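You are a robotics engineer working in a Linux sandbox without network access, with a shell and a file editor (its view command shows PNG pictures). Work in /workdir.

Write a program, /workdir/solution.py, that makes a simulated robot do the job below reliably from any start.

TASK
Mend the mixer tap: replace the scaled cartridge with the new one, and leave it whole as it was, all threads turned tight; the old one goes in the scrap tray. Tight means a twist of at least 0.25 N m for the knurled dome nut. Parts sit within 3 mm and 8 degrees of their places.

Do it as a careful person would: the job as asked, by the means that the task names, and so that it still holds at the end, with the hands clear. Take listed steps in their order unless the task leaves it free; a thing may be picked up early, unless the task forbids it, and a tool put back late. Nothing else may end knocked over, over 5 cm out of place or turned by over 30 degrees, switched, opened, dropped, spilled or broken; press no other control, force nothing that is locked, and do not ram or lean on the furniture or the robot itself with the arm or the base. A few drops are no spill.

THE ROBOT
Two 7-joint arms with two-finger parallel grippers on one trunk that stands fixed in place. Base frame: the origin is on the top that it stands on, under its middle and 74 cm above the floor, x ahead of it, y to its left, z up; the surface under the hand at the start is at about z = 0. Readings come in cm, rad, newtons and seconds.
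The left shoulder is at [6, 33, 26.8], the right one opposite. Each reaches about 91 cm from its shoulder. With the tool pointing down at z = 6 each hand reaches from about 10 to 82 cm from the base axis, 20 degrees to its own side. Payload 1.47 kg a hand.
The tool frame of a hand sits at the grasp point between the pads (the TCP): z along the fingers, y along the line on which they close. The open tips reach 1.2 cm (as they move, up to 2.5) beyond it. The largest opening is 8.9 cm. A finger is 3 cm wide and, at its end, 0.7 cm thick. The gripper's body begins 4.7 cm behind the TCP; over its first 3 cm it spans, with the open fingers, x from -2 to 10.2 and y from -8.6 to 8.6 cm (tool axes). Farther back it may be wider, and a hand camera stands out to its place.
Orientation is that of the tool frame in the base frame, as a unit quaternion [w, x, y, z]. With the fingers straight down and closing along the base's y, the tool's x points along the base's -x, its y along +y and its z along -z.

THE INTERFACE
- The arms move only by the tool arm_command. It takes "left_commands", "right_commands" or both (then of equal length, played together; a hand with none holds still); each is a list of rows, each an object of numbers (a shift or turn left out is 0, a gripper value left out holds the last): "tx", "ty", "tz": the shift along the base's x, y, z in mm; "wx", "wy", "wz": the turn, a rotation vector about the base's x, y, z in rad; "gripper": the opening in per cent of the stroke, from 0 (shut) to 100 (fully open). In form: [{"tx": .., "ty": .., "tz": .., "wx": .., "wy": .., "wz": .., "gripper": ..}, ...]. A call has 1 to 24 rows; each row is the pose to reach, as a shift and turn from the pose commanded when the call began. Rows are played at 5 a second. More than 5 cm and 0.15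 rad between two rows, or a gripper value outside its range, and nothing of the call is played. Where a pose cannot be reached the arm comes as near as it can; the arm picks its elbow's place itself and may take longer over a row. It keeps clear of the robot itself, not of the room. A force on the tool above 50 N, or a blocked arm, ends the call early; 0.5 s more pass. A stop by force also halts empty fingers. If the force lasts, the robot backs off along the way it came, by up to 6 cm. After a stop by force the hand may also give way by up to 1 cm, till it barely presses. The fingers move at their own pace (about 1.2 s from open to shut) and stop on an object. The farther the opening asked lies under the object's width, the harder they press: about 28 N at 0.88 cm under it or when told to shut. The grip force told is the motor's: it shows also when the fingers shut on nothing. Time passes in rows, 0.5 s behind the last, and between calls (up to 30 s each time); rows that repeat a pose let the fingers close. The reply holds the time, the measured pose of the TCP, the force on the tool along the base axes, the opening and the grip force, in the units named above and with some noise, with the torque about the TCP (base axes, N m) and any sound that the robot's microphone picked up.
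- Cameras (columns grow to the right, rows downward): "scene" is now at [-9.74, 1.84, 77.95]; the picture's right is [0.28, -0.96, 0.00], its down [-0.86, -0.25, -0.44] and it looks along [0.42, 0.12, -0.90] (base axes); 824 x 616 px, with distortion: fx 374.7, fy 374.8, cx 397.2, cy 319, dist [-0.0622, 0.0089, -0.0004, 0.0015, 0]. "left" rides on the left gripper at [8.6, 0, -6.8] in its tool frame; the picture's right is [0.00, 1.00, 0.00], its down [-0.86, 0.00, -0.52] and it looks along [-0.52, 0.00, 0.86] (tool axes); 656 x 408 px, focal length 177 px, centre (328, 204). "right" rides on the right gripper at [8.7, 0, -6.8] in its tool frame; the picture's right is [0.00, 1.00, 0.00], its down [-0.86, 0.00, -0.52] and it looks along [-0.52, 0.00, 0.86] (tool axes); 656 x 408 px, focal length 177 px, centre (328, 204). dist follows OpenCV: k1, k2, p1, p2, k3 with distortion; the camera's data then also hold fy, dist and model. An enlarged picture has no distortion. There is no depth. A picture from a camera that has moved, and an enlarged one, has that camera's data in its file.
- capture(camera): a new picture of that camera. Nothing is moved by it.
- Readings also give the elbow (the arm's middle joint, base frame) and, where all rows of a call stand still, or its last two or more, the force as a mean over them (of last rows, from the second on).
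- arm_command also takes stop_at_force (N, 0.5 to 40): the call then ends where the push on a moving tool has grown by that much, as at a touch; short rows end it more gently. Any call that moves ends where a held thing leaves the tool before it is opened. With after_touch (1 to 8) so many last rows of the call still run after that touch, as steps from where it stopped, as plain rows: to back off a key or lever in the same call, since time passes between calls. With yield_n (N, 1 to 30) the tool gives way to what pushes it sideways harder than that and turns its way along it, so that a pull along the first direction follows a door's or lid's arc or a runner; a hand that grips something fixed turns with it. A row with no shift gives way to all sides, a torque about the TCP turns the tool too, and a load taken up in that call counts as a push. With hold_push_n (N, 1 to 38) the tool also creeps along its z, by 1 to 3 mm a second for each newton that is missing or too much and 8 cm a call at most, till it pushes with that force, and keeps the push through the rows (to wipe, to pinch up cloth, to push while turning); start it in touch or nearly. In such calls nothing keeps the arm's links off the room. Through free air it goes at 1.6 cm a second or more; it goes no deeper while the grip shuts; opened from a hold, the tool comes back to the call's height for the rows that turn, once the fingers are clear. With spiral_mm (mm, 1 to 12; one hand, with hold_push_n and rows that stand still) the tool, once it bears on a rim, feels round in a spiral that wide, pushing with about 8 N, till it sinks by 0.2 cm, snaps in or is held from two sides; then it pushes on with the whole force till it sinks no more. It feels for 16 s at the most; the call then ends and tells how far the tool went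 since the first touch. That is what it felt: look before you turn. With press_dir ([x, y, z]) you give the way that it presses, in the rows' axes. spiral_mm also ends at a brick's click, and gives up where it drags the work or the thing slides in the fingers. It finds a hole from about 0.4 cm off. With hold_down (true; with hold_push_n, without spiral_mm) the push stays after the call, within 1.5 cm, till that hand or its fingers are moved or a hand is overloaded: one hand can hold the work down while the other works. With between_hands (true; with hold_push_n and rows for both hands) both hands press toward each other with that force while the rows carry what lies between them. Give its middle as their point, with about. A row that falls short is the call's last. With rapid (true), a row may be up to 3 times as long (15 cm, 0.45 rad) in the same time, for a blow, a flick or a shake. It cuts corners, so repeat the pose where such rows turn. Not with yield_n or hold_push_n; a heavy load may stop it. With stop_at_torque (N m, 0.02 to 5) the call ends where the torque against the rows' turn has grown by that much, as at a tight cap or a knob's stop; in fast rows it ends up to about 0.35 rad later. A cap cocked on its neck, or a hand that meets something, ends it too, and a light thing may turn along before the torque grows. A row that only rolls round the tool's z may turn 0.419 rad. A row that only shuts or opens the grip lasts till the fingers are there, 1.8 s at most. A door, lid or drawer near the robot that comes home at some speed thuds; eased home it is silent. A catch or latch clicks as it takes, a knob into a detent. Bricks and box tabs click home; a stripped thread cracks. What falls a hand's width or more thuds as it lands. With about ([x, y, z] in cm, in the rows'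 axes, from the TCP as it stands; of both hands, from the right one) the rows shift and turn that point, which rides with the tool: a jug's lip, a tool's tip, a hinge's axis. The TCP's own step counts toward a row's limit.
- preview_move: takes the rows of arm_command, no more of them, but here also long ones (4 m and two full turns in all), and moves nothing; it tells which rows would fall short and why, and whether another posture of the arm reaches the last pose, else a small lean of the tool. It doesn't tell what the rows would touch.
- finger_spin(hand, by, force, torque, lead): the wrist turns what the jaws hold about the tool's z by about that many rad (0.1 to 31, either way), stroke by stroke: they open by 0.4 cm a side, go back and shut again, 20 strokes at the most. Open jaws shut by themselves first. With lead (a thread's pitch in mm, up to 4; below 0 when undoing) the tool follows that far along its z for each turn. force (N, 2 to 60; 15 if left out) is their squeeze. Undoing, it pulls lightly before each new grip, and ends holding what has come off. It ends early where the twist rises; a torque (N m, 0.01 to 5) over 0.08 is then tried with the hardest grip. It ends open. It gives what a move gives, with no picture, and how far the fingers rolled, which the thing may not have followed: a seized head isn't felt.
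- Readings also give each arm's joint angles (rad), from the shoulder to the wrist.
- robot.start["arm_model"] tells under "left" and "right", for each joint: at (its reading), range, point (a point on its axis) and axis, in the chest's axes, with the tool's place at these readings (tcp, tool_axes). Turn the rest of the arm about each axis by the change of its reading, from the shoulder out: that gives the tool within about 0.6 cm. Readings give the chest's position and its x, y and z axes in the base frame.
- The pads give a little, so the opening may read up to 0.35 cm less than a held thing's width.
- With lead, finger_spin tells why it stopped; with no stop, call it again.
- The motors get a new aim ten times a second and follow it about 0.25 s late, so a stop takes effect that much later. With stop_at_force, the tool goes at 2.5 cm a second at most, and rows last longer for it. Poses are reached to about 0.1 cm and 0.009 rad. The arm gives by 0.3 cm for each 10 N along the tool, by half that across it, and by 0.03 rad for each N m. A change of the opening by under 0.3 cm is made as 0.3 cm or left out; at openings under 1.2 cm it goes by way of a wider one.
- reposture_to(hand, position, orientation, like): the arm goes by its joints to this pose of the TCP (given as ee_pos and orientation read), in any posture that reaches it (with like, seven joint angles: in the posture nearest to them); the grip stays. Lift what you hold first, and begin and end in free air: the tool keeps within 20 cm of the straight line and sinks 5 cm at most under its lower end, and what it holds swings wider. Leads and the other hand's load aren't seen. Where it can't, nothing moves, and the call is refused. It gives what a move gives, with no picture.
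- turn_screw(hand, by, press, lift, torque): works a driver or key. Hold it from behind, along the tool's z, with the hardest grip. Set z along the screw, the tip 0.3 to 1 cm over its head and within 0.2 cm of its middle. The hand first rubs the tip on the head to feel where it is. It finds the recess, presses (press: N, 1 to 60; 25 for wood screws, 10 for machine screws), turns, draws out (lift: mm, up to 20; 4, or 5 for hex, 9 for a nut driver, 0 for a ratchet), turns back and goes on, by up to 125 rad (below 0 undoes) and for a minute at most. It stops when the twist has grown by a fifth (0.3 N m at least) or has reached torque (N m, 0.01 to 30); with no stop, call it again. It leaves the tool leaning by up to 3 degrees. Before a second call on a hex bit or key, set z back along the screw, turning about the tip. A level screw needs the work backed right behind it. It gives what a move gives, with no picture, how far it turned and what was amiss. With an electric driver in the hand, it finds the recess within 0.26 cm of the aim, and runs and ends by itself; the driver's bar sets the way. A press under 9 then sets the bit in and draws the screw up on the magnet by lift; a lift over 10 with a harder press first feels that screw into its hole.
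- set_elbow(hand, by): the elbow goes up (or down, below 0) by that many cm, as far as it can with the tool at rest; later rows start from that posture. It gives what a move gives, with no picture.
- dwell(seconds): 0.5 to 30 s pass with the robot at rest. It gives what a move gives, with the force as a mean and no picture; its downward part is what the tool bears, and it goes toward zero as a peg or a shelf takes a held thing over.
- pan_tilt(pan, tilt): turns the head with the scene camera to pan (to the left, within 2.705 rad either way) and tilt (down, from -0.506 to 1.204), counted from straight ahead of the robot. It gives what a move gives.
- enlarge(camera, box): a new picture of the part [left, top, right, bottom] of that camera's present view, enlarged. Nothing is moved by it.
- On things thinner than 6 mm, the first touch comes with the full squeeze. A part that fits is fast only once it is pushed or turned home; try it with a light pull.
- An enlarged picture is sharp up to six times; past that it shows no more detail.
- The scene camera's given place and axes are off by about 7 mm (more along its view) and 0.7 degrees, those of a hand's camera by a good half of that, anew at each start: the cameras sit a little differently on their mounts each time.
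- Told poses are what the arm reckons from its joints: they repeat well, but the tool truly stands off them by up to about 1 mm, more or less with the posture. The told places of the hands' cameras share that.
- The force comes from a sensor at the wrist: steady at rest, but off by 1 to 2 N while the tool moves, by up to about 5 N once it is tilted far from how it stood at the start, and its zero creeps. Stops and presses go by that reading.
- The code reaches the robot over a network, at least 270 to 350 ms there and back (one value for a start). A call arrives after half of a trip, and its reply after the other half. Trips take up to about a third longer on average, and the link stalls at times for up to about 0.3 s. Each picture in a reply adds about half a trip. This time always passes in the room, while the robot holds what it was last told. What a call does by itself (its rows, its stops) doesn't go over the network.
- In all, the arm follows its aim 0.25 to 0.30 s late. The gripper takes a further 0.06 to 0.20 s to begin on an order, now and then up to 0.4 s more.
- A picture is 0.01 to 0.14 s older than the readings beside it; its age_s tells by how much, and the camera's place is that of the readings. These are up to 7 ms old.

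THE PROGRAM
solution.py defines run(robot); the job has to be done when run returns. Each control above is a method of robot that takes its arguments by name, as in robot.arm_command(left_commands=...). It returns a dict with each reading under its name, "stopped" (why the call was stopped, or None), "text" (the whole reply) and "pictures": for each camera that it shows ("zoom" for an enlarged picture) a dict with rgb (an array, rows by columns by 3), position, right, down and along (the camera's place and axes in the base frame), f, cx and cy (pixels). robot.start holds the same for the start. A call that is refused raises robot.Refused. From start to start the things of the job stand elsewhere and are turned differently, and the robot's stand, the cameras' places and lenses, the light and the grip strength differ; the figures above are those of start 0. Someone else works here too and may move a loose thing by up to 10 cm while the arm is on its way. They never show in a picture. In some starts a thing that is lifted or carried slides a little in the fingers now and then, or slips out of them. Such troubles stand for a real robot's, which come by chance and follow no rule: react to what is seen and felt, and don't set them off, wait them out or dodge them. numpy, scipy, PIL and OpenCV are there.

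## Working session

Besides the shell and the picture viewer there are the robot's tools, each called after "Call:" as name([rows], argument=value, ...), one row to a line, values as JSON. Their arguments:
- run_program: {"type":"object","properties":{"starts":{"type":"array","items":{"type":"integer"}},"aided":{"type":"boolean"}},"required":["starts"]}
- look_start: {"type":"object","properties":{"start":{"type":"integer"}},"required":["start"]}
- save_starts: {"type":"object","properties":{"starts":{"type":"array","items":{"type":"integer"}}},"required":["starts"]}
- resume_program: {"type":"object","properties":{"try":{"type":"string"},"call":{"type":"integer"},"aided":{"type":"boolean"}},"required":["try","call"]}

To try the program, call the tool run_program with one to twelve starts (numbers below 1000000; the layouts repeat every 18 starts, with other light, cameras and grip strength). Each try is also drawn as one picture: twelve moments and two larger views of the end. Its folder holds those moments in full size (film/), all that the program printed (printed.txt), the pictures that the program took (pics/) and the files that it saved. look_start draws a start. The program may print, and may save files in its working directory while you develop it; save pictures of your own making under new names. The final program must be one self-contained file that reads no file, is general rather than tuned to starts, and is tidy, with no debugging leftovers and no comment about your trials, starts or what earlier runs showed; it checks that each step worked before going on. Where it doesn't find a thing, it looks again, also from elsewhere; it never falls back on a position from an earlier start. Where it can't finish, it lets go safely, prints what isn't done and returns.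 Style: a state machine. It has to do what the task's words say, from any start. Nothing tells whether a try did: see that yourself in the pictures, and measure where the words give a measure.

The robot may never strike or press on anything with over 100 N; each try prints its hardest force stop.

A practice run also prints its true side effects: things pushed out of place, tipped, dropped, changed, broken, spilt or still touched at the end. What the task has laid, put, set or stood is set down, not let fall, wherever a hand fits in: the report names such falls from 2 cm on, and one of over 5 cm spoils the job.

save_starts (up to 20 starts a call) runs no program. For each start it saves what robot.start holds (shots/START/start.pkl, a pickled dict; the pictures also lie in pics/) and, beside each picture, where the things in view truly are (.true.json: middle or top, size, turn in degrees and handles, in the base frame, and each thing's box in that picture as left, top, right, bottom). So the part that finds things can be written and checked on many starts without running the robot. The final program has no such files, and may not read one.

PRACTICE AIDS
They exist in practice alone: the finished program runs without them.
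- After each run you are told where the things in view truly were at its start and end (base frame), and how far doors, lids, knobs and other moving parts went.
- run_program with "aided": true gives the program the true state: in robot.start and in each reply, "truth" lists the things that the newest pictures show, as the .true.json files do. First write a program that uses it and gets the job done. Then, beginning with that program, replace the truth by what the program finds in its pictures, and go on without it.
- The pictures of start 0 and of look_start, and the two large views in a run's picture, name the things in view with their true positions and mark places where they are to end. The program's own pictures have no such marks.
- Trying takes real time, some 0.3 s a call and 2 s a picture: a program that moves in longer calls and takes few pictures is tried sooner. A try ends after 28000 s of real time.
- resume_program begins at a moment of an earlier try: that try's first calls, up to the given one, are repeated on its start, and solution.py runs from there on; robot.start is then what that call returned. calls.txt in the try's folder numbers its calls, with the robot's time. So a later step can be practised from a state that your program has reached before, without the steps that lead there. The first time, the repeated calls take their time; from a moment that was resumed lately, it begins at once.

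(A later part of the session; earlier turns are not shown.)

View /workdir/runs/049_start407/pics/517_zoom.png

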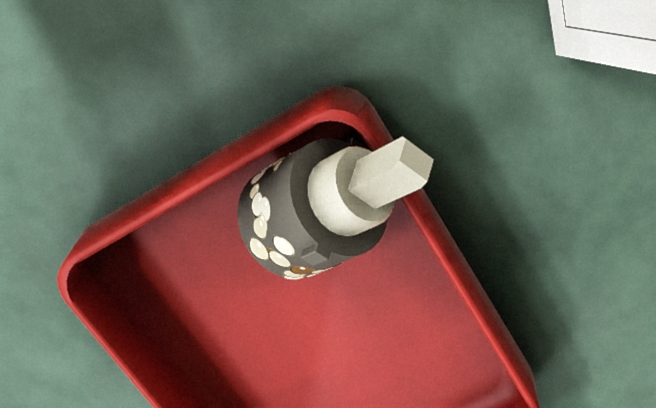

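View /workdir/runs/049_start407/pics/519_zoom.png

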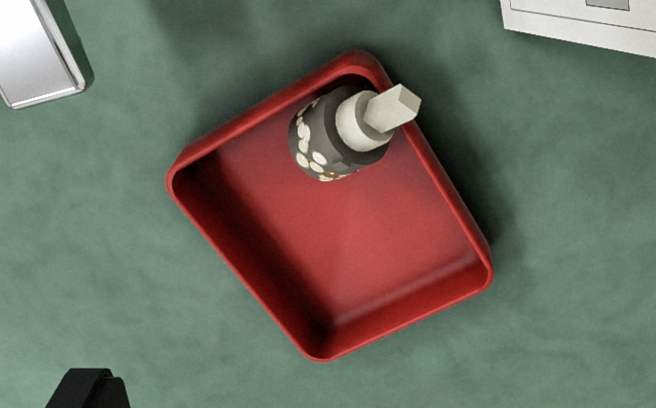

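```bash
cd /workdir; cat src/e_plan.py
```

```text
# ---------------------------------------------------------------- grips

HOVER, CLEARANCE, CRUISE, CEILING = 4.5, 8.0, 24.0, 47.0
SPARE_OPENING = 1.8
MOST_LEAN = 1.15
LYING = 1.5


class Grip(NamedTuple):
    """A way to hold a part: the tool's pose in its frame. A square grip is the one for fitting it to the tap."""

    tool: np.ndarray
    width: float
    cost: float = 0.0
    square: bool = False


def grips_at(centre, width, costs, fits=False, frame=np.eye(4)):
    """Grips from all sides on a place of a part; costs are by the turn of the closing line, in degrees."""
    grips = []
    for (yaw, cost), pitch in itertools.product(costs.items(), np.arange(-180, 180, 7.5)):
        towards = shift(*centre) @ frame @ turn(z=np.radians(yaw)) @ DOWN @ turn(y=np.radians(pitch))
        for aside, depth, extra in ((0, 1.0, 0), (0, 0.55, 0.7), (-0.8, 0.55, 1.5), (0.8, 0.55, 1.5)):
            grips.append(Grip(towards @ shift(x=aside, z=depth - tip_reach(width)), width, cost + extra,
                              fits and pitch == 0 and extra == 0))
    return grips


def cartridge_grips():
    return (grips_at((0, 0, 5.5), 1.0, {90: 0, -90: 0, 0: 0.6, 180: 0.6}, fits=True)
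            + grips_at((0, 0, 5.5), 1.25, {yaw: 4.0 for yaw in range(0, 360, 30) if yaw % 90})
            + grips_at((0, 0, 1.5), 3.5, dict.fromkeys(range(0, 360, 30), 3.0)))


GRIPS = {"lever": grips_at((0, 0, 1.35), 3.8, {side + yaw: 0.05 * abs(yaw) for side in (-90, 90)
                                              for yaw in range(-30, 31, 15)}, fits=True)
         + grips_at((0, -4.2, 2.55), 2.1, {90: 4.0, -90: 4.0})
         + grips_at((0, -4.2, 2.55), 0.72, {90: 4.0, -90: 4.0}, frame=turn(x=-0.12) @ turn(y=np.pi / 2)),
         "nut": grips_at((0, 0, 1.35), 5.25, dict.fromkeys(range(0, 360, 15), 0.0), fits=True),
         "old": cartridge_grips()}
GRIPS["new"] = GRIPS["old"]


def lean_of(tool):
    return np.arccos(np.clip(-tool[..., 2, 2], -1.0, 1.0))


def raised(tool):
    return shift(z=max(0.0, CRUISE - tool[2, 3])) @ tool


def clears_ground(tools, width, level=0.0):
    """Whether the hand stays off the ground at some poses, both open and shut on a width."""
    balls = np.r_[finger_balls(width), finger_balls(width + SPARE_OPENING), PALM_BALLS + [0, 0, 0, 0.5]]
    return (tools[..., 2, :3] @ balls[:, :3].T + tools[..., 2, 3:] - balls[:, 3]).min(-1) > level + 0.2


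def fits_round(name, grip):
    """Whether the hand can come to a grip and shut with nothing but its pads touching the part."""
    coming = [moved_balls(shift(z=-back), hand_balls(grip.width + SPARE_OPENING)) for back in (0, 1.2, 2.4, 3.6)]
    balls = moved_balls(grip.tool, np.vstack(coming + [finger_balls(grip.width + 0.4)]))
    return SHAPES[name].gap(balls[:, :3], balls[:, 3]) > 0


def stance(name, grip):
    """The most upright pose on the ground from which a part in a grip rights itself or lies still; or None."""
    tilts, axis = np.radians(np.arange(0, 181, 3)), unit(np.cross(grip.tool[:3, 2], [0, 0, -1.0]))
    poses = np.tile(np.eye(4), (len(tilts), 1, 1))
    poses[:, :3, :3] = Rotation.from_rotvec(np.outer(tilts, axis)).as_matrix()
    poses[:, 2, 3] = -(poses[:, 2, :3] @ SHAPES[name].corners.T).min(1)
    heights, tools = poses[:, 2] @ [*MASS_CENTRE[name], 1], poses @ grip.tool
    rights_itself = np.logical_and.accumulate((np.gradient(heights, tilts) > 0.3) | (tilts < 0.45)) & (tilts < LYING)
    lies_still = heights <= ndimage.minimum_filter1d(heights, 3)
    good = (rights_itself | lies_still) & (lean_of(tools) < MOST_LEAN) & clears_ground(tools, grip.width)
    return SHAPES[name].grounded(poses[good.argmax()]) if good.any() else None


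def righting_cost(name, grip):
    """How far a part is from standing when it is let go from a grip; None if it cannot be set down so."""
    pose = stance(name, grip)
    if pose is None:
        return None
    return 6 * tilt_of(pose) + carry(pose, MASS_CENTRE[name])[2] + 15 * (tilt_of(pose) > LYING)


def is_unsteady(name, pose):
    """Whether a part is the dome nut on its side, which is apt to topple onto its dome."""
    return name == "nut" and abs(tilt_of(pose) - np.pi / 2) < 0.3


def level_stance(name, pose):
    """The pose on the ground, upright or lying, that is nearest to a pose."""
    axis = unit(np.cross(pose[:3, 2], [0, 0, 1.0]))
    return SHAPES[name].grounded(turn(*axis * wrapped(tilt_of(pose), np.pi / 2)) @ pose)


# ---------------------------------------------------------------- the room

class Misfit(NamedTuple):
    aside: float
    up: float
    tilt: float
    yaw: float

    def within(self, up):
        return self.aside < 0.28 and self.up < up and self.tilt < 0.07 + 0.1 * up and abs(self.yaw) < 0.11


class Room:
    """What is known of the table and of the things on it, and where a hand may go."""

    def __init__(self, arms):
        self.arms, self.mat, self.poses, self.last_seen = arms, Mat(), {}, {}

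    def set_tap(self, pose):
        """Notes the pose of the tap while it is still whole."""
        self.poses["tap"] = pose
        self.poses.update({name: self.seat(name) for name in ("old", "nut", "lever")})

    def other(self, arm):
        return next(each for each in self.arms if each is not arm)

    def seat(self, name):
        return self.poses["tap"] @ shift(z=SEAT_HEIGHT[name])

    def over_tap(self, pose, aside=2):
        return "tap" in self.poses and pose[2, 3] > 7 and np.hypot(*(pose - self.poses["tap"])[:2, 3]) < aside

    def on_tap(self, name):
        return self.over_tap(self.poses[name])

    def misfit(self, name):
        """How far a part on the tap is from its seat: aside, up, tilted and turned."""
        pose = inverse(self.seat(name)) @ self.poses[name]
        return Misfit(np.hypot(*pose[:2, 3]), pose[2, 3], tilt_of(pose), wrapped(yaw_of(pose), PERIOD[name]))

    def in_tray(self, name):
        middle = carry(inverse(self.poses["tray"]) @ self.poses[name], SHAPES[name].middle)
        return bool((np.abs(middle) < [5.5, 4.5, 4.5]).all())

    def neighbours(self, name):
        """The other loose things on the table that a thing may have knocked against."""
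        centre = np.array([[*carry(self.poses[name], SHAPES[name].middle), 0]])
        return [other for other in LOOSE if other != name and other in self.poses and not self.on_tap(other)
                and SHAPES[other].gap(carry(inverse(self.poses[other]), centre[:, :3]), centre[:, 3], 9) < 8]

    def ground(self, places, name):
        """Some places where a thing may lie: for a part they are raised on the tap's plate and in the tray."""
        places = np.array(places, float) * [1, 1, 0]
        for base, half, level in (("tap", (7, 6), PLATE_TOP), ("tray", (6, 5), TRAY_FLOOR)):
            if name in PARTS and base in self.poses:
                places[(np.abs(carry(inverse(self.poses[base]), places)[:, :2]) < half).all(1), 2] = level
        return places

    def open_mat(self, step):
        """Points on the mat, a step apart, but not at the feet of the arms."""
        places = self.mat.places(step)
        return places[np.all([arm.polar(places.T)[0] > 12 for arm in self.arms], axis=0)]

    def hider(self, *skip, without=None):
        """A test of which points the robot (without one arm) and the things (but some) hide from a view."""
        poses = {**self.poses, **{arm.held: arm.load_pose for arm in self.arms if arm.held}}
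        things = [(SHAPES[name], inverse(pose), -1.5 if name == "leaflet" else 0.0)
                  for name, pose in poses.items() if name not in skip]
        robot = np.vstack([arm.foot if arm is without else arm.balls() for arm in self.arms])

        def hidden(view, points):
            balls = robot[np.linalg.norm(robot[:, :3] - view.eye, axis=1) > robot[:, 3] + 1.5]
            rays, centres = points - view.eye, balls[:, :3] - view.eye
            lengths = np.linalg.norm(rays, axis=1, keepdims=True)
            ahead = rays @ centres.T / lengths
            misses = (centres ** 2).sum(1) - ahead ** 2 + (ahead - np.clip(ahead, 0, lengths)) ** 2
            covers = [(misses < balls[:, 3] ** 2).any(1)] + [solid.entry(view.eye, points) < 1 for solid in CAMERA_MAST]
            covers += [shape.hides(carry(into, view.eye), carry(into, points), depth) for shape, into, depth in things]
            return np.any(covers, axis=0)

        return hidden

    def gap(self, balls, skip=()):
        """The least distance of some balls from the things, and from the wall behind the table."""
        points, radii = balls[:, :3], balls[:, 3]
        gaps = [SHAPES[name].gap(carry(inverse(pose), points), radii)
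                for name, pose in self.poses.items() if name not in skip]
        return min(gaps + [(self.mat.room_ahead(points) - radii).min()])

    def link_gap(self, arm, joints):
        return self.gap(arm.link_balls(joints))

    def robot_gap(self, arm, balls, guarded=None):
        """The least distance of some balls at the end of one arm from the mast, and of larger ones from the arms."""
        arms = np.vstack([each.foot if each is arm else each.balls() for each in self.arms])
        gaps = [(solid.distance(balls[:, :3]) - balls[:, 3]).min() for solid in CAMERA_MAST]
        return min(*gaps, ball_gap(balls if guarded is None else guarded, arms))

    def strain(self, arm, tool, opening, skip=()):
        """How awkward a pose of the hand is, from 0 up; None where it is out of reach or touches something."""
        fingers, palm = moved_balls(tool, finger_balls(opening)), moved_balls(tool, PALM_BALLS)
        gap = min(self.gap(fingers, skip), self.gap(palm) - 0.5)
        own = self.robot_gap(arm, np.r_[fingers, palm], moved_balls(tool, guard_balls(opening)))
        if gap < 0.2 or own < -0.8:
            return None
        joints = arm.posture(tool)
        if joints is None or (links := self.link_gap(arm, joints)) < 0.5:
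            return None
        elbow, twist, wrist, roll = np.abs(joints[3:])
        squeeze = lean_of(tool) * (3 - self.robot_gap(arm, arm.link_balls(joints)[-5:]))
        excess = [2.5 - gap, 5 - own, 4 - links, squeeze, elbow - 2.9, 1.35 - elbow, 0.3 - wrist, (0.7 - wrist) * twist,
                  roll, roll - 2.0]
        return np.maximum(excess, 0) @ [1, 0.5, 0.5, 1, 8, 4, 4, 10, 0.15, 3]

    def stage(self, arm, poses):
        """The first of some poses, as far as an arm may follow them before its elbow has to be put back on top."""
        for count, joints in enumerate(arm.course(poses)):
            if abs(joints[2]) > max(0.08, self.link_gap(arm, joints) / 8):
                return poses[:max(1, count)]
        return poses

    def links_pass(self, arm, poses):
        """Whether an arm can keep its elbow on top on a way, and its links off the things and the wall."""
        least = min(0.5, self.link_gap(arm, arm.joints) - 0.5)
        postures = itertools.dropwhile(lambda joints: joints is None, map(arm.posture, poses[::2]))
        return all(joints is not None and self.link_gap(arm, joints) > least for joints in postures)

    def dipped(self, arm, way, goal):
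        """A way to over a goal, sunk wherever there is room, so that the load has not far to fall."""
        balls, guard, depths = arm.end_balls(arm.opening), guard_balls(arm.opening), []

        def is_free(tool):
            sweep = moved_balls(tool, balls)
            own = self.robot_gap(arm, sweep, moved_balls(tool, guard))
            return self.gap(sweep) > 3 and own > 1 and arm.posture(tool) is not None

        for pose in way:
            sinks = np.arange(0, lowest_of(moved_balls(pose, balls)) - CLEARANCE + 0.5)
            depths.append(max(itertools.takewhile(lambda sink: is_free(shift(z=-sink) @ pose), sinks), default=0.0))
        depths = ndimage.minimum_filter1d(depths, 3)
        depths[[0, -1]] = np.minimum(depths[[0, -1]], [way[0][2, 3] - arm.aim[2, 3], way[-1][2, 3] - goal[2, 3]])
        steps = np.arange(len(way))
        way = [shift(z=-max(0, (depths + 6 * np.abs(steps - i)).min())) @ pose for i, pose in enumerate(way)]
        return way[:1] + [pose for pair in zip(way, way[1:]) for pose in straight(*pair)]

    def path(self, arm, goal, opening, turning, ceiling):
        """The poses up and across to over a goal, as low as is clear, and those down to it; or None."""
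        start, level = arm.aim, arm.crossing(goal, turning)
        length, balls = apart(level[0], level[-1])[0], arm.end_balls(opening)
        ends = swept([start, goal], balls)
        at_ends = min(0.5, self.gap(ends) - 0.05)
        wanted = min(2.0, max(at_ends, 0.3 * length), self.gap(ends + [0, 0, 50, 0]) - 0.05)
        lowest = (CLEARANCE if length > 4 else 3.0) - lowest_of(swept(level, balls))
        slope = np.linspace(start[2, 3], goal[2, 3], len(level))
        for guard in (np.r_[guard_balls(opening), arm.load_balls()], balls):
            own_at_ends = min(0.0, self.robot_gap(arm, ends, swept([start, goal], guard)) - 0.05)
            for height in np.arange(max(min(slope.max(), CRUISE), lowest), ceiling, 1.5):
                across = [shift(z=max(height, z)) @ pose for z, pose in zip(slope, level)]
                sweep = swept(across, balls)
                if self.gap(sweep) > wanted and self.robot_gap(arm, sweep, swept(across, guard)) > own_at_ends:
                    for way in [self.dipped(arm, across, goal), across] if arm.held else [across]:
                        up, down = straight(start, way[0]), straight(way[-1], goal)
                        if self.gap(swept(up + down, balls)) >= at_ends and self.links_pass(arm, way + down):
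                            return up + way[1:], down
                    return None
        return None

    def exits(self, arm):
        """The poses near a hand to which it can go, and from which it can rise; the nearest and roomiest first."""
        start, balls, guard = arm.aim, arm.end_balls(arm.opening), guard_balls(arm.opening)
        least, options = min(0.0, self.gap(moved_balls(start, balls)) - 0.05), []
        steps = np.vstack([np.zeros(3)] + [circle(radius, z, 8) for radius in (2, 4, 8) for z in (0, 6)])
        for step, roll in itertools.product(steps, (0, -0.5, 0.5)):
            tool = shift(*step) @ start @ turn(z=roll)
            rising = straight(tool, raised(tool), 2.0)
            if self.gap(swept(straight(start, tool, 1.0) + rising, balls)) > least:
                own = self.robot_gap(arm, swept(rising, balls), swept(rising, guard))
                way = np.linalg.norm(step) + 6 * abs(roll)
                options.append((way and way + 2 * max(0, 4 - own) + 8 * (arm.posture(rising[-1]) is None), tool))
        return cheapest(options)

    def retreats(self, arm, places):
        """High poses of a hand with their postures, first those that keep the arm far from over some places."""
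        def crowding(joints):
            balls = arm.balls_at(STROKE, *joints)[len(arm.foot):]
            balls = balls[balls[:, 3] > 3]
            gaps = np.linalg.norm(balls[:, None, :2] - np.array(places)[:, :2], axis=2) - balls[:, 3:]
            return np.exp(-gaps / 6).max(1).sum() + 0.05 * abs(joints[2]) + 10 * (self.gap(balls) < 3)

        options = []
        for reach, bearing in itertools.product((26, 36), np.radians(np.arange(-120, 121, 15))):
            tool = standing(*arm.shoulder[:2], 38, bearing) @ shift(x=reach) @ DOWN
            strain = self.strain(arm, tool, STROKE)
            if strain is not None:
                postures = (arm.posture(tool, swivel) for swivel in (0, -0.6, 0.6, -1.2, 1.2))
                joints = min((each for each in postures if each is not None), key=crowding)
                outside, far = self.mat.margin(place_of(tool)) == 0, apart(tool, arm.aim)[0]
                options.append((strain + 10 * crowding(joints) + 2 * outside + 0.02 * far, (tool, joints)))
        return cheapest(options)

    def leeway(self, arm, name, place):
        """How much room there is round a place on the mat for a part, and over it for a hand."""
        column = np.array([(*place[:2], z, radius) for z, radius in ((2, 3.0), (9, 4.5), (16, 6.0), (34, 8.0))])
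        return min(self.gap(column[:3], [name]), self.robot_gap(arm, column) - 2, self.mat.margin(place) - 5)

    def free_spots(self, arm, name, taker):
        """Bare places where an arm can stand a part for the taker to take it up again, roomy and near the tap first."""
        tap, options, spots = place_of(self.poses["tap"]), [], []
        for place in self.mat.places(2.0, tap, 50):
            reach = taker.polar(place)[0]
            if place[0] > 10 and 24 < reach < 60 and (gap := self.leeway(arm, name, place)) > 0:
                excess = [np.linalg.norm(place - tap), 6 - gap, 30 - reach, 20 - self.mat.margin(place)]
                options.append((np.maximum(excess, 0) @ [0.1, 0.6, 0.2, 0.12], place))
        for place in cheapest(options):
            if all(np.linalg.norm(place - spot) > 3.5 for spot in spots):
                spots.append(place)
        return spots

    def tray_spots(self):
        return carry(self.poses["tray"], sorted(grid((0, -1.7, 1.7, -3.4, 3.4), (0, -2.4, 2.4), [TRAY_FLOOR]).tolist(),
                                                key=lambda spot: np.hypot(*spot[:2])))

    def placings(self, arm, name, grip, pose, spots, room):
        """The ways to set a part down on some spots in a stance, with some room round it, as (strain, pose)."""
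        hand_yaw = yaw_of(pose @ grip.tool)
        for spot in spots:
            bearing = arm.polar(spot)[1]
            options = []
            for roll in np.radians([0, 30, -30, 60, -60, 90, -90, 120, -120, 145, -145]):
                placed = standing(*spot, bearing + roll - hand_yaw) @ pose
                outline = moved_balls(placed, SHAPES[name].balls)
                outline[:, 2] = np.maximum(outline[:, 2], 1.5)
                if min(self.gap(outline, [name]), self.robot_gap(arm, outline)) > room:
                    tool = placed @ grip.tool
                    strain = self.strain(arm, tool, grip.width + SPARE_OPENING, [name])
                    leaving = (shift(z=6) @ tool @ shift(z=-back) for back in (0, HOVER))
                    if strain is not None and all(arm.posture(each) is not None for each in leaving):
                        options.append((strain, placed))
            yield from sorted(options, key=lambda option: option[0])[:3]

    def swing(self, arm, pose, tool):
        """The poses by which a hand swings from a leaning grip to over the nut on its side, if there is room."""
        axis, rim, width = unit(np.cross([0, 0, 1.0], pose[:3, 2])), carry(pose, [0, 0, -0.3]), arm.hold.width
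        tools = [shift(*rim) @ turn(*axis * angle) @ shift(*-rim) @ tool for angle in np.linspace(0, 1.05, 13)]
        free = all(clears_ground(each, width) and self.strain(arm, each, width) is not None for each in tools[:1:-3])
        return tools if free else []

    def seatings(self, arm, name, grip):
        """The ways to fit a part to the tap with a grip, as (strain, pose)."""
        seats = [self.seat(name) @ turn(z=angle) for angle in ALIKE_TURNS[name]]
        for seat in sorted(seats, key=lambda seat: abs(arm.roll(seat @ grip.tool))):
            strain = self.strain(arm, seat @ grip.tool, grip.width + SPARE_OPENING, PARTS)
            if strain is not None:
                yield strain, seat

    def grips(self, arm, name, pose, rate):
        """The grips by which an arm can take a part at a pose, the best first; rate(grip) adds a cost, or None."""
        grips, askew = GRIPS[name], 0.3 + np.sin(tilt_of(pose)) * self.over_tap(pose, 6)
        tools, widths = pose @ np.array([grip.tool for grip in grips]), np.array([grip.width for grip in grips])
        usable = (lean_of(tools) < MOST_LEAN) & (np.abs(tools[:, 2, 1]) < askew)
        for width in np.unique(widths):
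            usable[widths == width] &= clears_ground(tools[widths == width], width)

        def access(grip):
            tool = pose @ grip.tool
            if not fits_round(name, grip) or arm.posture(tool @ shift(z=-HOVER)) is None:
                return None
            return self.strain(arm, tool, grip.width + SPARE_OPENING, [name])

        return cheapest_by_stages(((grips[i].cost + 3 * lean_of(tools[i]) + 2 * abs(tools[i, 2, 1]), grips[i])
                                   for i in np.flatnonzero(usable)), rate, access)

    def slides(self, arm, name):
        """The shifts by which a part can slide to where there is more room, the best first."""
        pose, options = self.poses[name], []
        centre, outline = carry(pose, MASS_CENTRE[name]), moved_balls(shift(z=0.3) @ pose, SHAPES[name].balls)
        for way in np.vstack([circle(length, count=12) for length in (2.5, 5, 7.5, 10)]):
            sweep = swept([shift(*share * way) for share in (0.25, 0.5, 0.75, 1)], outline)
            gain = self.leeway(arm, name, centre + way) - self.leeway(arm, name, centre)
            if gain > 0.5 and min(self.gap(sweep, [name]), self.robot_gap(arm, sweep)) > -0.3:
                options.append((0.1 * np.linalg.norm(way) - gain, way))
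        return cheapest(options)

    def shoves(self, arm, name, way):
        """The poses from which the shut fingers can push a part along a way, the most upright first."""
        pose, fingers = self.poses[name], finger_balls(0)
        centre, backs = carry(pose, MASS_CENTRE[name]), np.outer(np.arange(0, 12, 0.5), -unit(way))
        leans = np.vstack([np.zeros(3)] + [circle(lean, count=8) for lean in (0.4, 0.75, 1.05)])
        heights = sorted({max(level + 0.5, centre[2] - 1.3) for level in (0, PLATE_TOP)})

        def is_free(tool):
            return SHAPES[name].gap(carry(inverse(pose) @ tool, fingers[:, :3]), fingers[:, 3]) > 0.4

        for lean, roll, height in itertools.product(leans, np.radians([90, -90, 0, 180]), heights):
            tool = turn(*lean) @ turn(z=np.arctan2(way[1], way[0]) + roll) @ DOWN @ shift(z=-tip_reach(0))
            tool = shift(*centre[:2], height - lowest_of(moved_balls(tool, fingers))) @ tool
            start = next(filter(is_free, (shift(*back) @ tool for back in backs)), tool)
            if start is not tool and not is_free(tool) and clears_ground(start, 0):
                passed = [shift(*share * way) @ start for share in (1, 0.6, 0.3, 0)]
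                if all(self.strain(arm, each, 0, [name]) is not None for each in passed):
                    if self.strain(arm, start @ shift(z=-HOVER), 0) is not None:
                        yield start
```

```bash
cd /workdir; cat src/g_hands.py
```

```text
# ---------------------------------------------------------------- handling

TRIES = 12
MOST_PUSH = 40.0
GIVE = 0.013


class Hands:
    """What the arms can do: go about, look for things, take parts, set them down and press them."""

    def __init__(self, link, room, eyes):
        self.link, self.room, self.eyes = link, room, eyes
        self.main, self.missed = room.arms[0], []

    # going about

    def check(self, arm, stopped=None):
        """Raises a setback where the load has gone or a move met something."""
        if arm.held and (arm.opening < arm.hold.width - 0.55 or "left the tool" in (stopped or "")):
            name = arm.held
            self.link.call("dwell", seconds=2.0)
            on_stem = name in ("nut", "lever") and self.room.over_tap(arm.pose) and arm.opening < 1.6
            if arm.opening < 0.4 or on_stem:
                self.room.last_seen[name], arm.held, arm.hold = arm.load_pose, None, None
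                arm.grip(arm.opening + SPARE_OPENING)
                raise Setback(f"the {NAMES[name]} slipped out of the fingers")
            arm.hold = arm.hold._replace(width=arm.opening, square=False)
            raise Setback(f"the {NAMES[name]} shifted in the fingers")
        if stopped:
            raise Setback(f"a move was stopped: {stopped}")

    def move(self, arm, goal, step=3.0, **options):
        self.check(arm, arm.line(goal, step, **options))

    def feel(self, arm, goal, force, step=0.3):
        """Moves slowly toward a pose; tells whether something was met on the way."""
        stopped = arm.line(goal, step, stop_at_force=force)
        met = "as much as was asked" in (stopped or "")
        self.check(arm, None if met else stopped)
        return met

    def settle(self, arm, joints=None):
        gap = self.room.gap(moved_balls(arm.aim, arm.end_balls(arm.opening)))
        arm.settle(np.clip(gap / 2, 0.15, 1.5), joints)
        self.check(arm)

    def travel(self, arm, goal, opening=None, then=(), ceiling=CEILING):
        """Takes a hand to a pose, if there is a clear way under a ceiling and it can then go on to some more poses."""
        for turning in ((0, 1), (0.5, 1), (0, 0.5)):
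            legs = self.room.path(arm, goal, max(arm.opening, opening or 0), turning, ceiling)
            if legs is not None and arm.can_follow(legs[0] + legs[1], opening, then):
                break
        else:
            return False
        for leg in legs:
            while stage := self.room.stage(arm, leg):
                self.check(arm, arm.play(stage, opening))
                self.settle(arm)
                leg = leg[len(stage):]
        if apart(arm.pose, goal)[0] > 0.5:
            raise Setback("the arm fell short of its goal")
        return True

    def travel_to_any(self, arm, goals, opening=None):
        return any(self.travel(arm, goal, opening) for goal in itertools.islice(goals, TRIES))

    def back_away(self, arm):
        """Shifts or rolls a low hand that cannot be raised to where it can."""
        exits = self.room.exits(arm) if arm.aim[2, 3] < CRUISE else []
        for tool in exits[:2 * TRIES]:
            if arm.can_follow([tool, raised(tool)]):
                if not alike(tool, arm.aim, 0.01, 0.01):
                    arm.line(tool, 1.0, stop_at_force=5)
                return

    def retire(self, arm, places):
        """Takes an arm up and out of the way of work at some places."""
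        for tool, joints in self.room.retreats(arm, places)[:TRIES]:
            if self.travel(arm, tool, STROKE):
                self.settle(arm, joints)
                return

    # looking

    def go_look(self, arm, points, rolls, stand):
        """Brings a hand's camera to where it sees some points, at one of some rolls and near a stand from them."""
        centre, hidden = points.mean(0) * [1, 1, 0], self.room.hider(without=arm)
        options = []
        for (rank, roll), change in itertools.product(enumerate(rolls), grid((0, -6, 6, 14), (0, -6, 6), (0, 4, 9))):
            tool = standing(*centre, arm.polar(centre)[1] + roll) @ shift(*change + stand) @ DOWN
            strain = self.room.strain(arm, tool, STROKE)
            if strain is not None and self.room.gap(moved_balls(tool, hand_balls(STROKE))) > 3:
                view = self.eyes.foreseen(arm.side, tool)
                seen = view.shows(view.project(points), 15) & ~hidden(view, points)
                options.append((strain + 8 * (1 - seen.mean()) + 0.2 * rank + 0.15 * np.linalg.norm(change), tool))
        return self.travel_to_any(arm, cheapest(options), STROKE)

    def outlooks(self, near):
        """Moves the cameras to one outlook after another, at first round a pose if there is one."""
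        yield
        height = 28 if {"tap", "leaflet"} <= self.room.poses.keys() else 36
        other = self.room.other(self.main)
        areas = [] if near is None else [(self.main, place_of(near))]
        areas += [(arm, arm.shoulder + circle(32, count=6)[i]) for i in (0, 1, -1) for arm in (self.main, other)]
        for arm, centre in areas:
            self.link.call("pan_tilt", pan=float(np.arctan2(centre[1], centre[0] + 10)), tilt=1.1)
            for roll in (0.0, 2.0, -2.0):
                points = self.room.ground(centre + np.r_[circle(8, count=8), circle(16, count=8)], "tap")
                if self.go_look(arm, points + [0, 0, 1.5], roll + np.array([0, 0.4, -0.4]), [10, 0, height]):
                    if height > 30:
                        self.room.mat.add(self.eyes.wide(arm.side))
                    yield
            if arm is other:
                self.retire(arm, [self.main.shoulder + [25, 0, 0], [25, 0, 0]])

    def inspect(self, name, pose, height):
        """What the working hand's camera shows of a thing near a pose, from a good place at some height."""
        points = carry(pose, SHAPES[name].points[::4])
        placed = self.go_look(self.main, points, np.radians([0, 45, -45, 90, -90, 135, -135]), [6, 0, height])
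        merit, pose = self.eyes.examine(name, self.main.side, pose)
        return Sighting(merit if placed else 0.7 * merit, pose)

    def look_round(self, name, place, scans):
        """What the working hand's camera shows of a part near a place from several sides, or else in some scans."""
        points, closer = place + np.r_[circle(7, count=8), circle(2, count=8)], []
        for roll in (-2.0, 0.0, 2.0):
            if self.go_look(self.main, points, roll + np.array([0, 0.5, -0.5]), [4, 0, 25]):
                closer.append(self.eyes.scan(name, self.eyes.close_up(self.main.side, points, 1.5)))
        searches = (closer + scans[::-1])[:3]
        swarm = Swarm(name, searches, place)
        single = self.eyes.examine(name, self.main.side, swarm.pose)
        if single.bears_out(swarm.pose):
            return Sighting(max(swarm.merit, single.merit) + 0.1, single.pose)
        return Sighting(swarm.merit * (len(searches) > 1), swarm.pose)

    def hunt(self, name, near):
        """Finds a lost part, however it lies: whatever shows that is not accounted for is looked at from all round."""
        middle, scans, tried = SHAPES[name].middle, [], []

        def fresh(place):
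            return place is not None and all(np.linalg.norm((place - each)[:2]) > 3 for each in tried)

        for count, _ in enumerate(self.outlooks(near)):
            scans.append(self.eyes.scan(name, self.eyes.wide(self.main.side)))
            sighting, leads = self.eyes.seek(name, near), []
            if sighting.merit > FAINT and fresh(carry(sighting.pose, middle)):
                leads.append(carry(sighting.pose, middle))
                if (sighting := self.inspect(name, sighting.pose, 24)).merit > SURE:
                    return sighting.pose
            if count > 0:
                leads.append(self.eyes.oddest(scans[-4:], tried))
            if count == 3:
                leads.append(place_of(self.room.seat("nut")))
            for place in filter(fresh, leads):
                sighting = self.look_round(name, place, scans)
                if sighting.merit > CREDIBLE:
                    return sighting.pose
                tried.append(place)
        raise Impasse(f"the {NAMES[name]} is nowhere to be seen")

    def search(self, name, near):
        """Looks for a thing everywhere and from many places."""
        self.back_away(self.main)
        if name in PARTS and self.main.side in self.eyes.calibrated:
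            return self.hunt(name, near)
        for count, _ in enumerate(self.outlooks(near)):
            sighting = self.eyes.seek(name, near)
            if sighting.merit > max(CREDIBLE, 0.6 - 0.05 * count):
                return sighting.pose
        raise Impasse(f"the {NAMES[name]} is nowhere to be seen")

    def find(self, name, arm=None):
        """Measures a thing with an arm's camera where it should be, or else searches for it."""
        room = self.room
        expected = room.last_seen[name] = room.poses.pop(name, room.last_seen.get(name))
        self.note(name, self.eyes.examine(name, arm.side, expected) if arm else Sighting(0.0, expected), expected)

    def look_at(self, name, height):
        """Takes the working hand to a good view of a thing, and measures it anew."""
        expected = self.room.poses[name]
        self.note(name, self.inspect(name, expected, height), expected)

    def note(self, name, sighting, expected):
        good = sighting.merit > CREDIBLE or sighting.bears_out(expected)
        self.room.poses[name] = sighting.pose if good else self.search(name, expected)

    def calibrate(self, arm, name):
        """Looks at the tap from all round with an arm's camera to learn how that is mounted; gives the tap's pose."""
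        tap, shots = self.room.poses["tap"], []
        points = carry(tap, SHAPES[name].points[::3])
        for roll, stand in ((-1.9, (-2, 4, 23)), (-0.6, (5, -4, 25)), (0.6, (-2, -4, 23)), (1.9, (5, 4, 25))):
            if self.go_look(arm, points, roll + np.array([0, 0.3, -0.3, 0.6, -0.6]), stand):
                hidden = self.room.hider(*("tap", *PARTS) if name == "whole" else ["tap"])
                for area in (circle(8, 1.0), circle(3, SHAPES[name].corners[:, 2].max() - 1.5)):
                    shots.append((self.eyes.close_up(arm.side, carry(tap, area), 1.5), hidden))
        if len(shots) < 4:
            raise Setback("the tap cannot be seen from enough sides")
        return self.eyes.calibrate(arm.side, SHAPES[name], shots)

    # taking

    def take(self, arm, name, rate):
        """Grips a part in the way that rates best, after a last look at it; tells whether there was a way."""
        for attempt in range(5):
            expected = self.room.poses[name]
            grips = self.room.grips(arm, name, expected, rate)
            for grip in itertools.islice((each for each in grips if self.untried(expected, each)), TRIES):
                tool = expected @ grip.tool
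                if self.travel(arm, tool @ shift(z=-HOVER), grip.width + SPARE_OPENING, then=[tool]):
                    break
            else:
                return False
            seated = self.room.on_tap(name) and self.room.misfit(name).aside < 1e-6
            worth_a_look = attempt == 0 or (attempt == 1 and self.eyes.has_sight_of(arm, name))
            if worth_a_look and not seated and tilt_of(expected) < 0.45:
                self.find(name, arm)
            if alike(tool, self.room.poses[name] @ grip.tool, 0.6, 0.15) and apart(arm.aim, tool)[0] < HOVER + 1:
                self.close_on(arm, name, grip)
                return True
        raise Setback(f"the {NAMES[name]} is not where it was seen")

    def untried(self, pose, grip):
        """Whether a grip is a square one, or unlike those that have missed."""
        return grip.square or not any(alike(pose @ grip.tool, tool, 1.0, 0.3) for tool in self.missed)

    def close_on(self, arm, name, grip):
        tool = self.room.poses[name] @ grip.tool
        self.move(arm, tool @ shift(z=-HOVER))
        met = self.feel(arm, tool, 6, step=1.0) and apart(arm.pose, tool)[0] > 0.25
        if not met:
            arm.grip(0)
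        self.room.last_seen[name] = self.room.poses.pop(name)
        if met or not -0.4 < arm.opening - grip.width < (0.4 if grip.square else 0.6):
            self.missed.append(tool)
            arm.grip(grip.width + SPARE_OPENING)
            self.move(arm, tool @ shift(z=-HOVER))
            raise Setback(f"the fingers missed the {NAMES[name]}")
        arm.held, arm.hold = name, grip

    def lift(self, arm):
        """Raises the load, gently while it is on the tap."""
        name, pose = arm.held, arm.load_pose
        rise = CLEAR_HEIGHT[name] + 0.5 - pose[2, 3] if self.room.over_tap(pose) else 0.0
        if rise > 0 and self.feel(arm, shift(z=rise) @ arm.aim, 10 if name == "nut" else MOST_PUSH):
            self.release(arm)
            raise Setback(f"the {NAMES[name]} does not come off")
        self.move(arm, shift(z=1.0 if rise > 0 else 2.5) @ arm.aim, 1.0)

    # setting down

    def bring_over(self, arm, options, height):
        """Carries the load, low if it can, to some height over the best of some (strain, pose); gives that pose."""
        ranked = enumerate(itertools.islice(options, 3 * TRIES))
        poses = cheapest((strain + 0.1 * rank, pose) for rank, (strain, pose) in ranked)[:TRIES]
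        for headroom, pose in itertools.product((5.0, CEILING), poses):
            tool = pose @ arm.hold.tool
            back, ceiling = tool @ shift(z=-HOVER), max(arm.aim[2, 3], tool[2, 3] + height) + headroom
            if self.travel(arm, shift(z=height) @ tool, None, [tool, back, raised(back)], min(ceiling, CEILING)):
                return pose
        raise Setback(f"there is no way to bring the {NAMES[arm.held]} to its place")

    def lower(self, arm, pose, free):
        """Lowers the load to a pose till it touches, by feel from some height on; gives the height that is left."""
        seen = self.eyes.measure_load(arm)
        tool = pose @ arm.hold.tool
        self.move(arm, shift(z=max(free, arm.aim[2, 3] - tool[2, 3])) @ tool)
        if seen:
            self.move(arm, shift(z=free) @ tool)
        self.feel(arm, shift(z=-1.0) @ tool, 4)
        return arm.pose[2, 3] - tool[2, 3]

    def release(self, arm):
        """Opens the fingers and draws the hand back."""
        name, opening = arm.held, arm.opening + SPARE_OPENING
        self.room.poses[name], arm.held, arm.hold = arm.load_pose, None, None
        arm.grip(opening)
        self.move(arm, arm.aim @ shift(z=-HOVER), 1.5)

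    def tip_up(self, arm):
        """Presses the nut on the mat while the fingers slide round on it, then leans it back so far that it stands."""
        leaning, nut = arm.aim, arm.load_pose
        swing = self.room.swing(arm, nut, leaning)
        if swing and len(self.room.stage(arm, swing)) == len(swing) and arm.can_follow(swing):
            self.check(arm, arm.play([shift(z=-0.5) @ tool for tool in [leaning] * 2 + swing], stop_at_force=35))
            arm.hold = arm.hold._replace(tool=inverse(nut) @ arm.pose)
            for tool in (swing[-1], leaning):
                self.move(arm, shift(z=2.0) @ tool)
            self.feel(arm, shift(z=-0.6) @ leaning, 4)

    def set_down(self, arm, pose, slack):
        """Lets the load go where it touches, if that is no higher over a pose than some slack."""
        name = arm.held
        if self.lower(arm, pose, 1.2 if arm.hold.square else slack + 0.4) > slack:
            raise Setback(f"something is in the way of the {NAMES[name]}")
        if is_unsteady(name, pose):
            self.tip_up(arm)
        self.release(arm)
        self.find(name, arm)

    def park(self, arm, erect=True):
        """Sets the load on a bare place where the working hand can take it: as upright as can be, or as it lies."""
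        name, grip = arm.held, arm.hold
        upright, level = stance(name, grip), level_stance(name, arm.load_pose)
        keep_level = upright is None or (not erect and clears_ground(level @ grip.tool, grip.width))
        pose = level if keep_level else upright
        spots = self.room.free_spots(arm, name, self.main)
        for _ in range(4):
            options = self.room.placings(arm, name, grip, pose, spots, 2.5)
            placed = self.bring_over(arm, ((strain + self.outlay(arm, each), each) for strain, each in options), 7.5)
            under = carry(placed, SHAPES[name].corners[::3]) * [1, 1, 0]
            if self.eyes.shows_mat(arm.side, (under[:, None] + circle(1.5, count=4)).reshape(-1, 3)):
                self.set_down(arm, placed, 3.0)
                return
            spots = [spot for spot in spots if np.linalg.norm(spot[:2] - placed[:2, 3]) > 10]
        raise Setback(f"there is no bare place for the {NAMES[name]}")

    # getting a part into the right grip

    def outlay(self, arm, pose):
        """What it would cost the working hand to right an arm's load after that is set down at a pose."""
        name = arm.held
        if tilt_of(pose) < LYING or (is_unsteady(name, pose) and self.room.swing(arm, pose, pose @ arm.hold.tool)):
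            return 0.0
        grip = next(self.room.grips(self.main, name, pose, partial(righting_cost, name)), None)
        return 50.0 if grip is None else righting_cost(name, grip)

    def fetch(self, name, rate):
        """Takes a part up in the working hand, after standing it elsewhere or otherwise as long as no grip rates."""
        for _ in range(6):
            if self.take(self.main, name, rate):
                self.lift(self.main)
                return
            self.rearrange(name)
        raise Setback(f"the {NAMES[name]} cannot be got into the right grip")

    def rearrange(self, name):
        """Gets a part to stand more upright or more in the open, with whichever hand can."""
        for action in (self.restand, self.shove):
            if action(self.main, name) or self.with_other_hand(action, name):
                if name not in self.room.poses:
                    self.find(name)
                return
        raise Setback(f"the {NAMES[name]} lies where no hand can get at it")

    def with_other_hand(self, action, name):
        other, place = self.room.other(self.main), place_of(self.room.poses[name])
        self.retire(self.main, [place_of(self.room.poses["tap"]), place])
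        try:
            if other.side not in self.eyes.calibrated:
                self.calibrate(other, "tap")
            return action(other, name)
        finally:
            if not other.held:
                self.make_way(other, place)

    def make_way(self, arm, *places):
        """Takes an arm away from all the things, and from some more places."""
        self.retire(arm, [*places, *map(place_of, self.room.poses.values())])

    def restand(self, arm, name):
        """Takes a part and parks it as upright as can be; tells whether there was a way."""
        if not self.take(arm, name, partial(righting_cost, name)):
            return False
        self.lift(arm)
        self.park(arm)
        return True

    def shove(self, arm, name):
        """Pushes a part with the shut fingers to where there is more room; tells whether there was a way."""
        room = self.room
        for way in room.slides(arm, name):
            for start in itertools.islice(room.shoves(arm, name, way), 3):
                if self.travel(arm, start @ shift(z=-HOVER), 0, then=[start, shift(*way) @ start]):
                    room.last_seen[name] = shift(*way) @ room.poses.pop(name)
                    if not self.feel(arm, start, 6, step=1.0):
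                        self.feel(arm, shift(*way) @ start, 10)
                    self.move(arm, arm.aim @ shift(z=-HOVER), 1.5)
                    return True
        return False

    # pressing

    def press(self, arm, enough):
        """Pushes down step by step, giving way sideways, till enough(push) holds or the push is as hard as is safe."""
        zero, felt = arm.force_at_rest(), np.zeros(3)
        for _ in range(30):
            if enough(felt[2]) or felt[2] > MOST_PUSH:
                break
            sink = np.clip(0.03 * (MOST_PUSH + 2 - felt[2]), 0.05, 0.25 if arm.held else 0.12)
            self.check(arm, arm.play([shift(*GIVE * felt[:2], -sink) @ arm.aim] * 3))
            felt = arm.force - zero
        self.check(arm, arm.play([arm.pose] * 3))


# ---------------------------------------------------------------- turning the nut

PITCH, THREAD_LENGTH = 0.15, 0.6
MOST_TURNING = 45.0
SNUG_TWIST, ENOUGH_TWIST, FULL_TWIST = 0.1, 0.32, 0.42


class Strokes:
    """Turns the nut in the working hand by rolls of the wrist, following its thread, with a new grip for each roll."""

    def __init__(self, hands, way):
        self.hands, self.arm, self.way = hands, hands.main, way
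        self.axis, self.opening, self.done, self.turned = self.arm.aim, self.arm.opening + 1.1, 0.0, 0.0
        self.first, self.last = -self.room_to_roll(-way), self.room_to_roll(way)

    def room_to_roll(self, way):
        arm, room, tools = self.arm, self.hands.room, []
        rolls = way * np.arange(0.2, 5.5, 0.2)
        rolled = [self.axis @ turn(z=-roll) for roll in rolls if abs(arm.roll(self.axis) + roll) < 2.55]
        for tool, joints in zip(rolled, arm.course(rolled)):
            if room.strain(arm, tool, self.opening) is None or room.link_gap(arm, joints) < 0.3:
                break
            tools.append(tool)
        while tools and not arm.can_follow(tools, self.opening):
            del tools[-2:]
        return 0.2 * len(tools)

    def pose(self, done, turned):
        """The tool's pose when a stroke has gone so far, and the nut has been turned by so much in all."""
        rise = min(THREAD_LENGTH, turned * PITCH / (2 * np.pi))
        return shift(z=self.way * rise) @ self.axis @ turn(z=-self.way * done)

    def roll(self, goal, step, **options):
        """Rolls the wrist to a place in the stroke, with the nut if it is held; tells whether the twist stopped it."""
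        if self.last - self.first < 0.55:
            raise Setback("the hand has no room to turn the dome nut")
        held, middle = bool(self.arm.held), (self.first + self.last) / 2
        gains = np.linspace(0, goal - self.done, 2 + int(abs(goal - self.done) / step))[1:]
        stopped = self.arm.play([self.pose(self.done + gain, self.turned + held * gain) for gain in gains], **options)
        done = middle + wrapped(self.way * (yaw_of(self.arm.aim) - yaw_of(self.axis)) - middle)
        self.done, self.turned = done, self.turned + held * (done - self.done)
        if stopped == "out of reach":
            self.first, self.last = (self.first, done - 0.25) if gains[0] > 0 else (done + 0.25, self.last)
            return self.roll(np.clip(done, self.first, self.last), step)
        twisted = "torque grew" in (stopped or "")
        self.hands.check(self.arm, None if twisted else stopped)
        return twisted

    def grip_anew(self):
        arm, room, grip = self.arm, self.hands.room, self.arm.hold
        room.poses["nut"], arm.held, arm.hold = arm.load_pose, None, None
        arm.grip(self.opening)
        self.roll(self.first, 0.4)
        arm.grip(0)
        room.last_seen["nut"], arm.held, arm.hold = room.poses.pop("nut"), "nut", grip

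    def undo(self):
        """Turns till a light pull, free of any side load, lifts the nut; tells whether it came to that."""
        arm = self.arm
        while self.turned < MOST_TURNING:
            self.roll(self.last, 0.4)
            self.hands.move(arm, shift(*GIVE * arm.force_at_rest()[:2]) @ arm.aim)
            if not self.hands.feel(arm, shift(z=1.0) @ arm.aim, 8, step=0.1):
                return True
            self.hands.move(arm, self.pose(self.done, self.turned))
            self.grip_anew()
        return False

    def tighten(self):
        """Runs the nut down, then turns on in small steps till it is tight; gives the twist that it withstood."""
        zero = np.median([self.twist_at(self.done) for _ in range(3)])
        while self.turned < MOST_TURNING:
            twisted = self.roll(self.last, 0.07, stop_at_torque=0.2)
            if self.done > self.last - 0.35:
                self.grip_anew()
            elif twisted:
                twists = []
                while len(twists) < 3 or (SNUG_TWIST < np.median(twists[-3:]) < FULL_TWIST and len(twists) < 11):
                    twists.append(self.twist_at(self.done + 0.03) - zero)
                if (twist := np.median(twists[-5:] if len(twists) == 11 else twists[-3:])) > ENOUGH_TWIST:
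                    return twist
        return 0.0

    def twist_at(self, goal):
        self.roll(goal, 0.1)
        return self.arm.reading("moment")[2]
```

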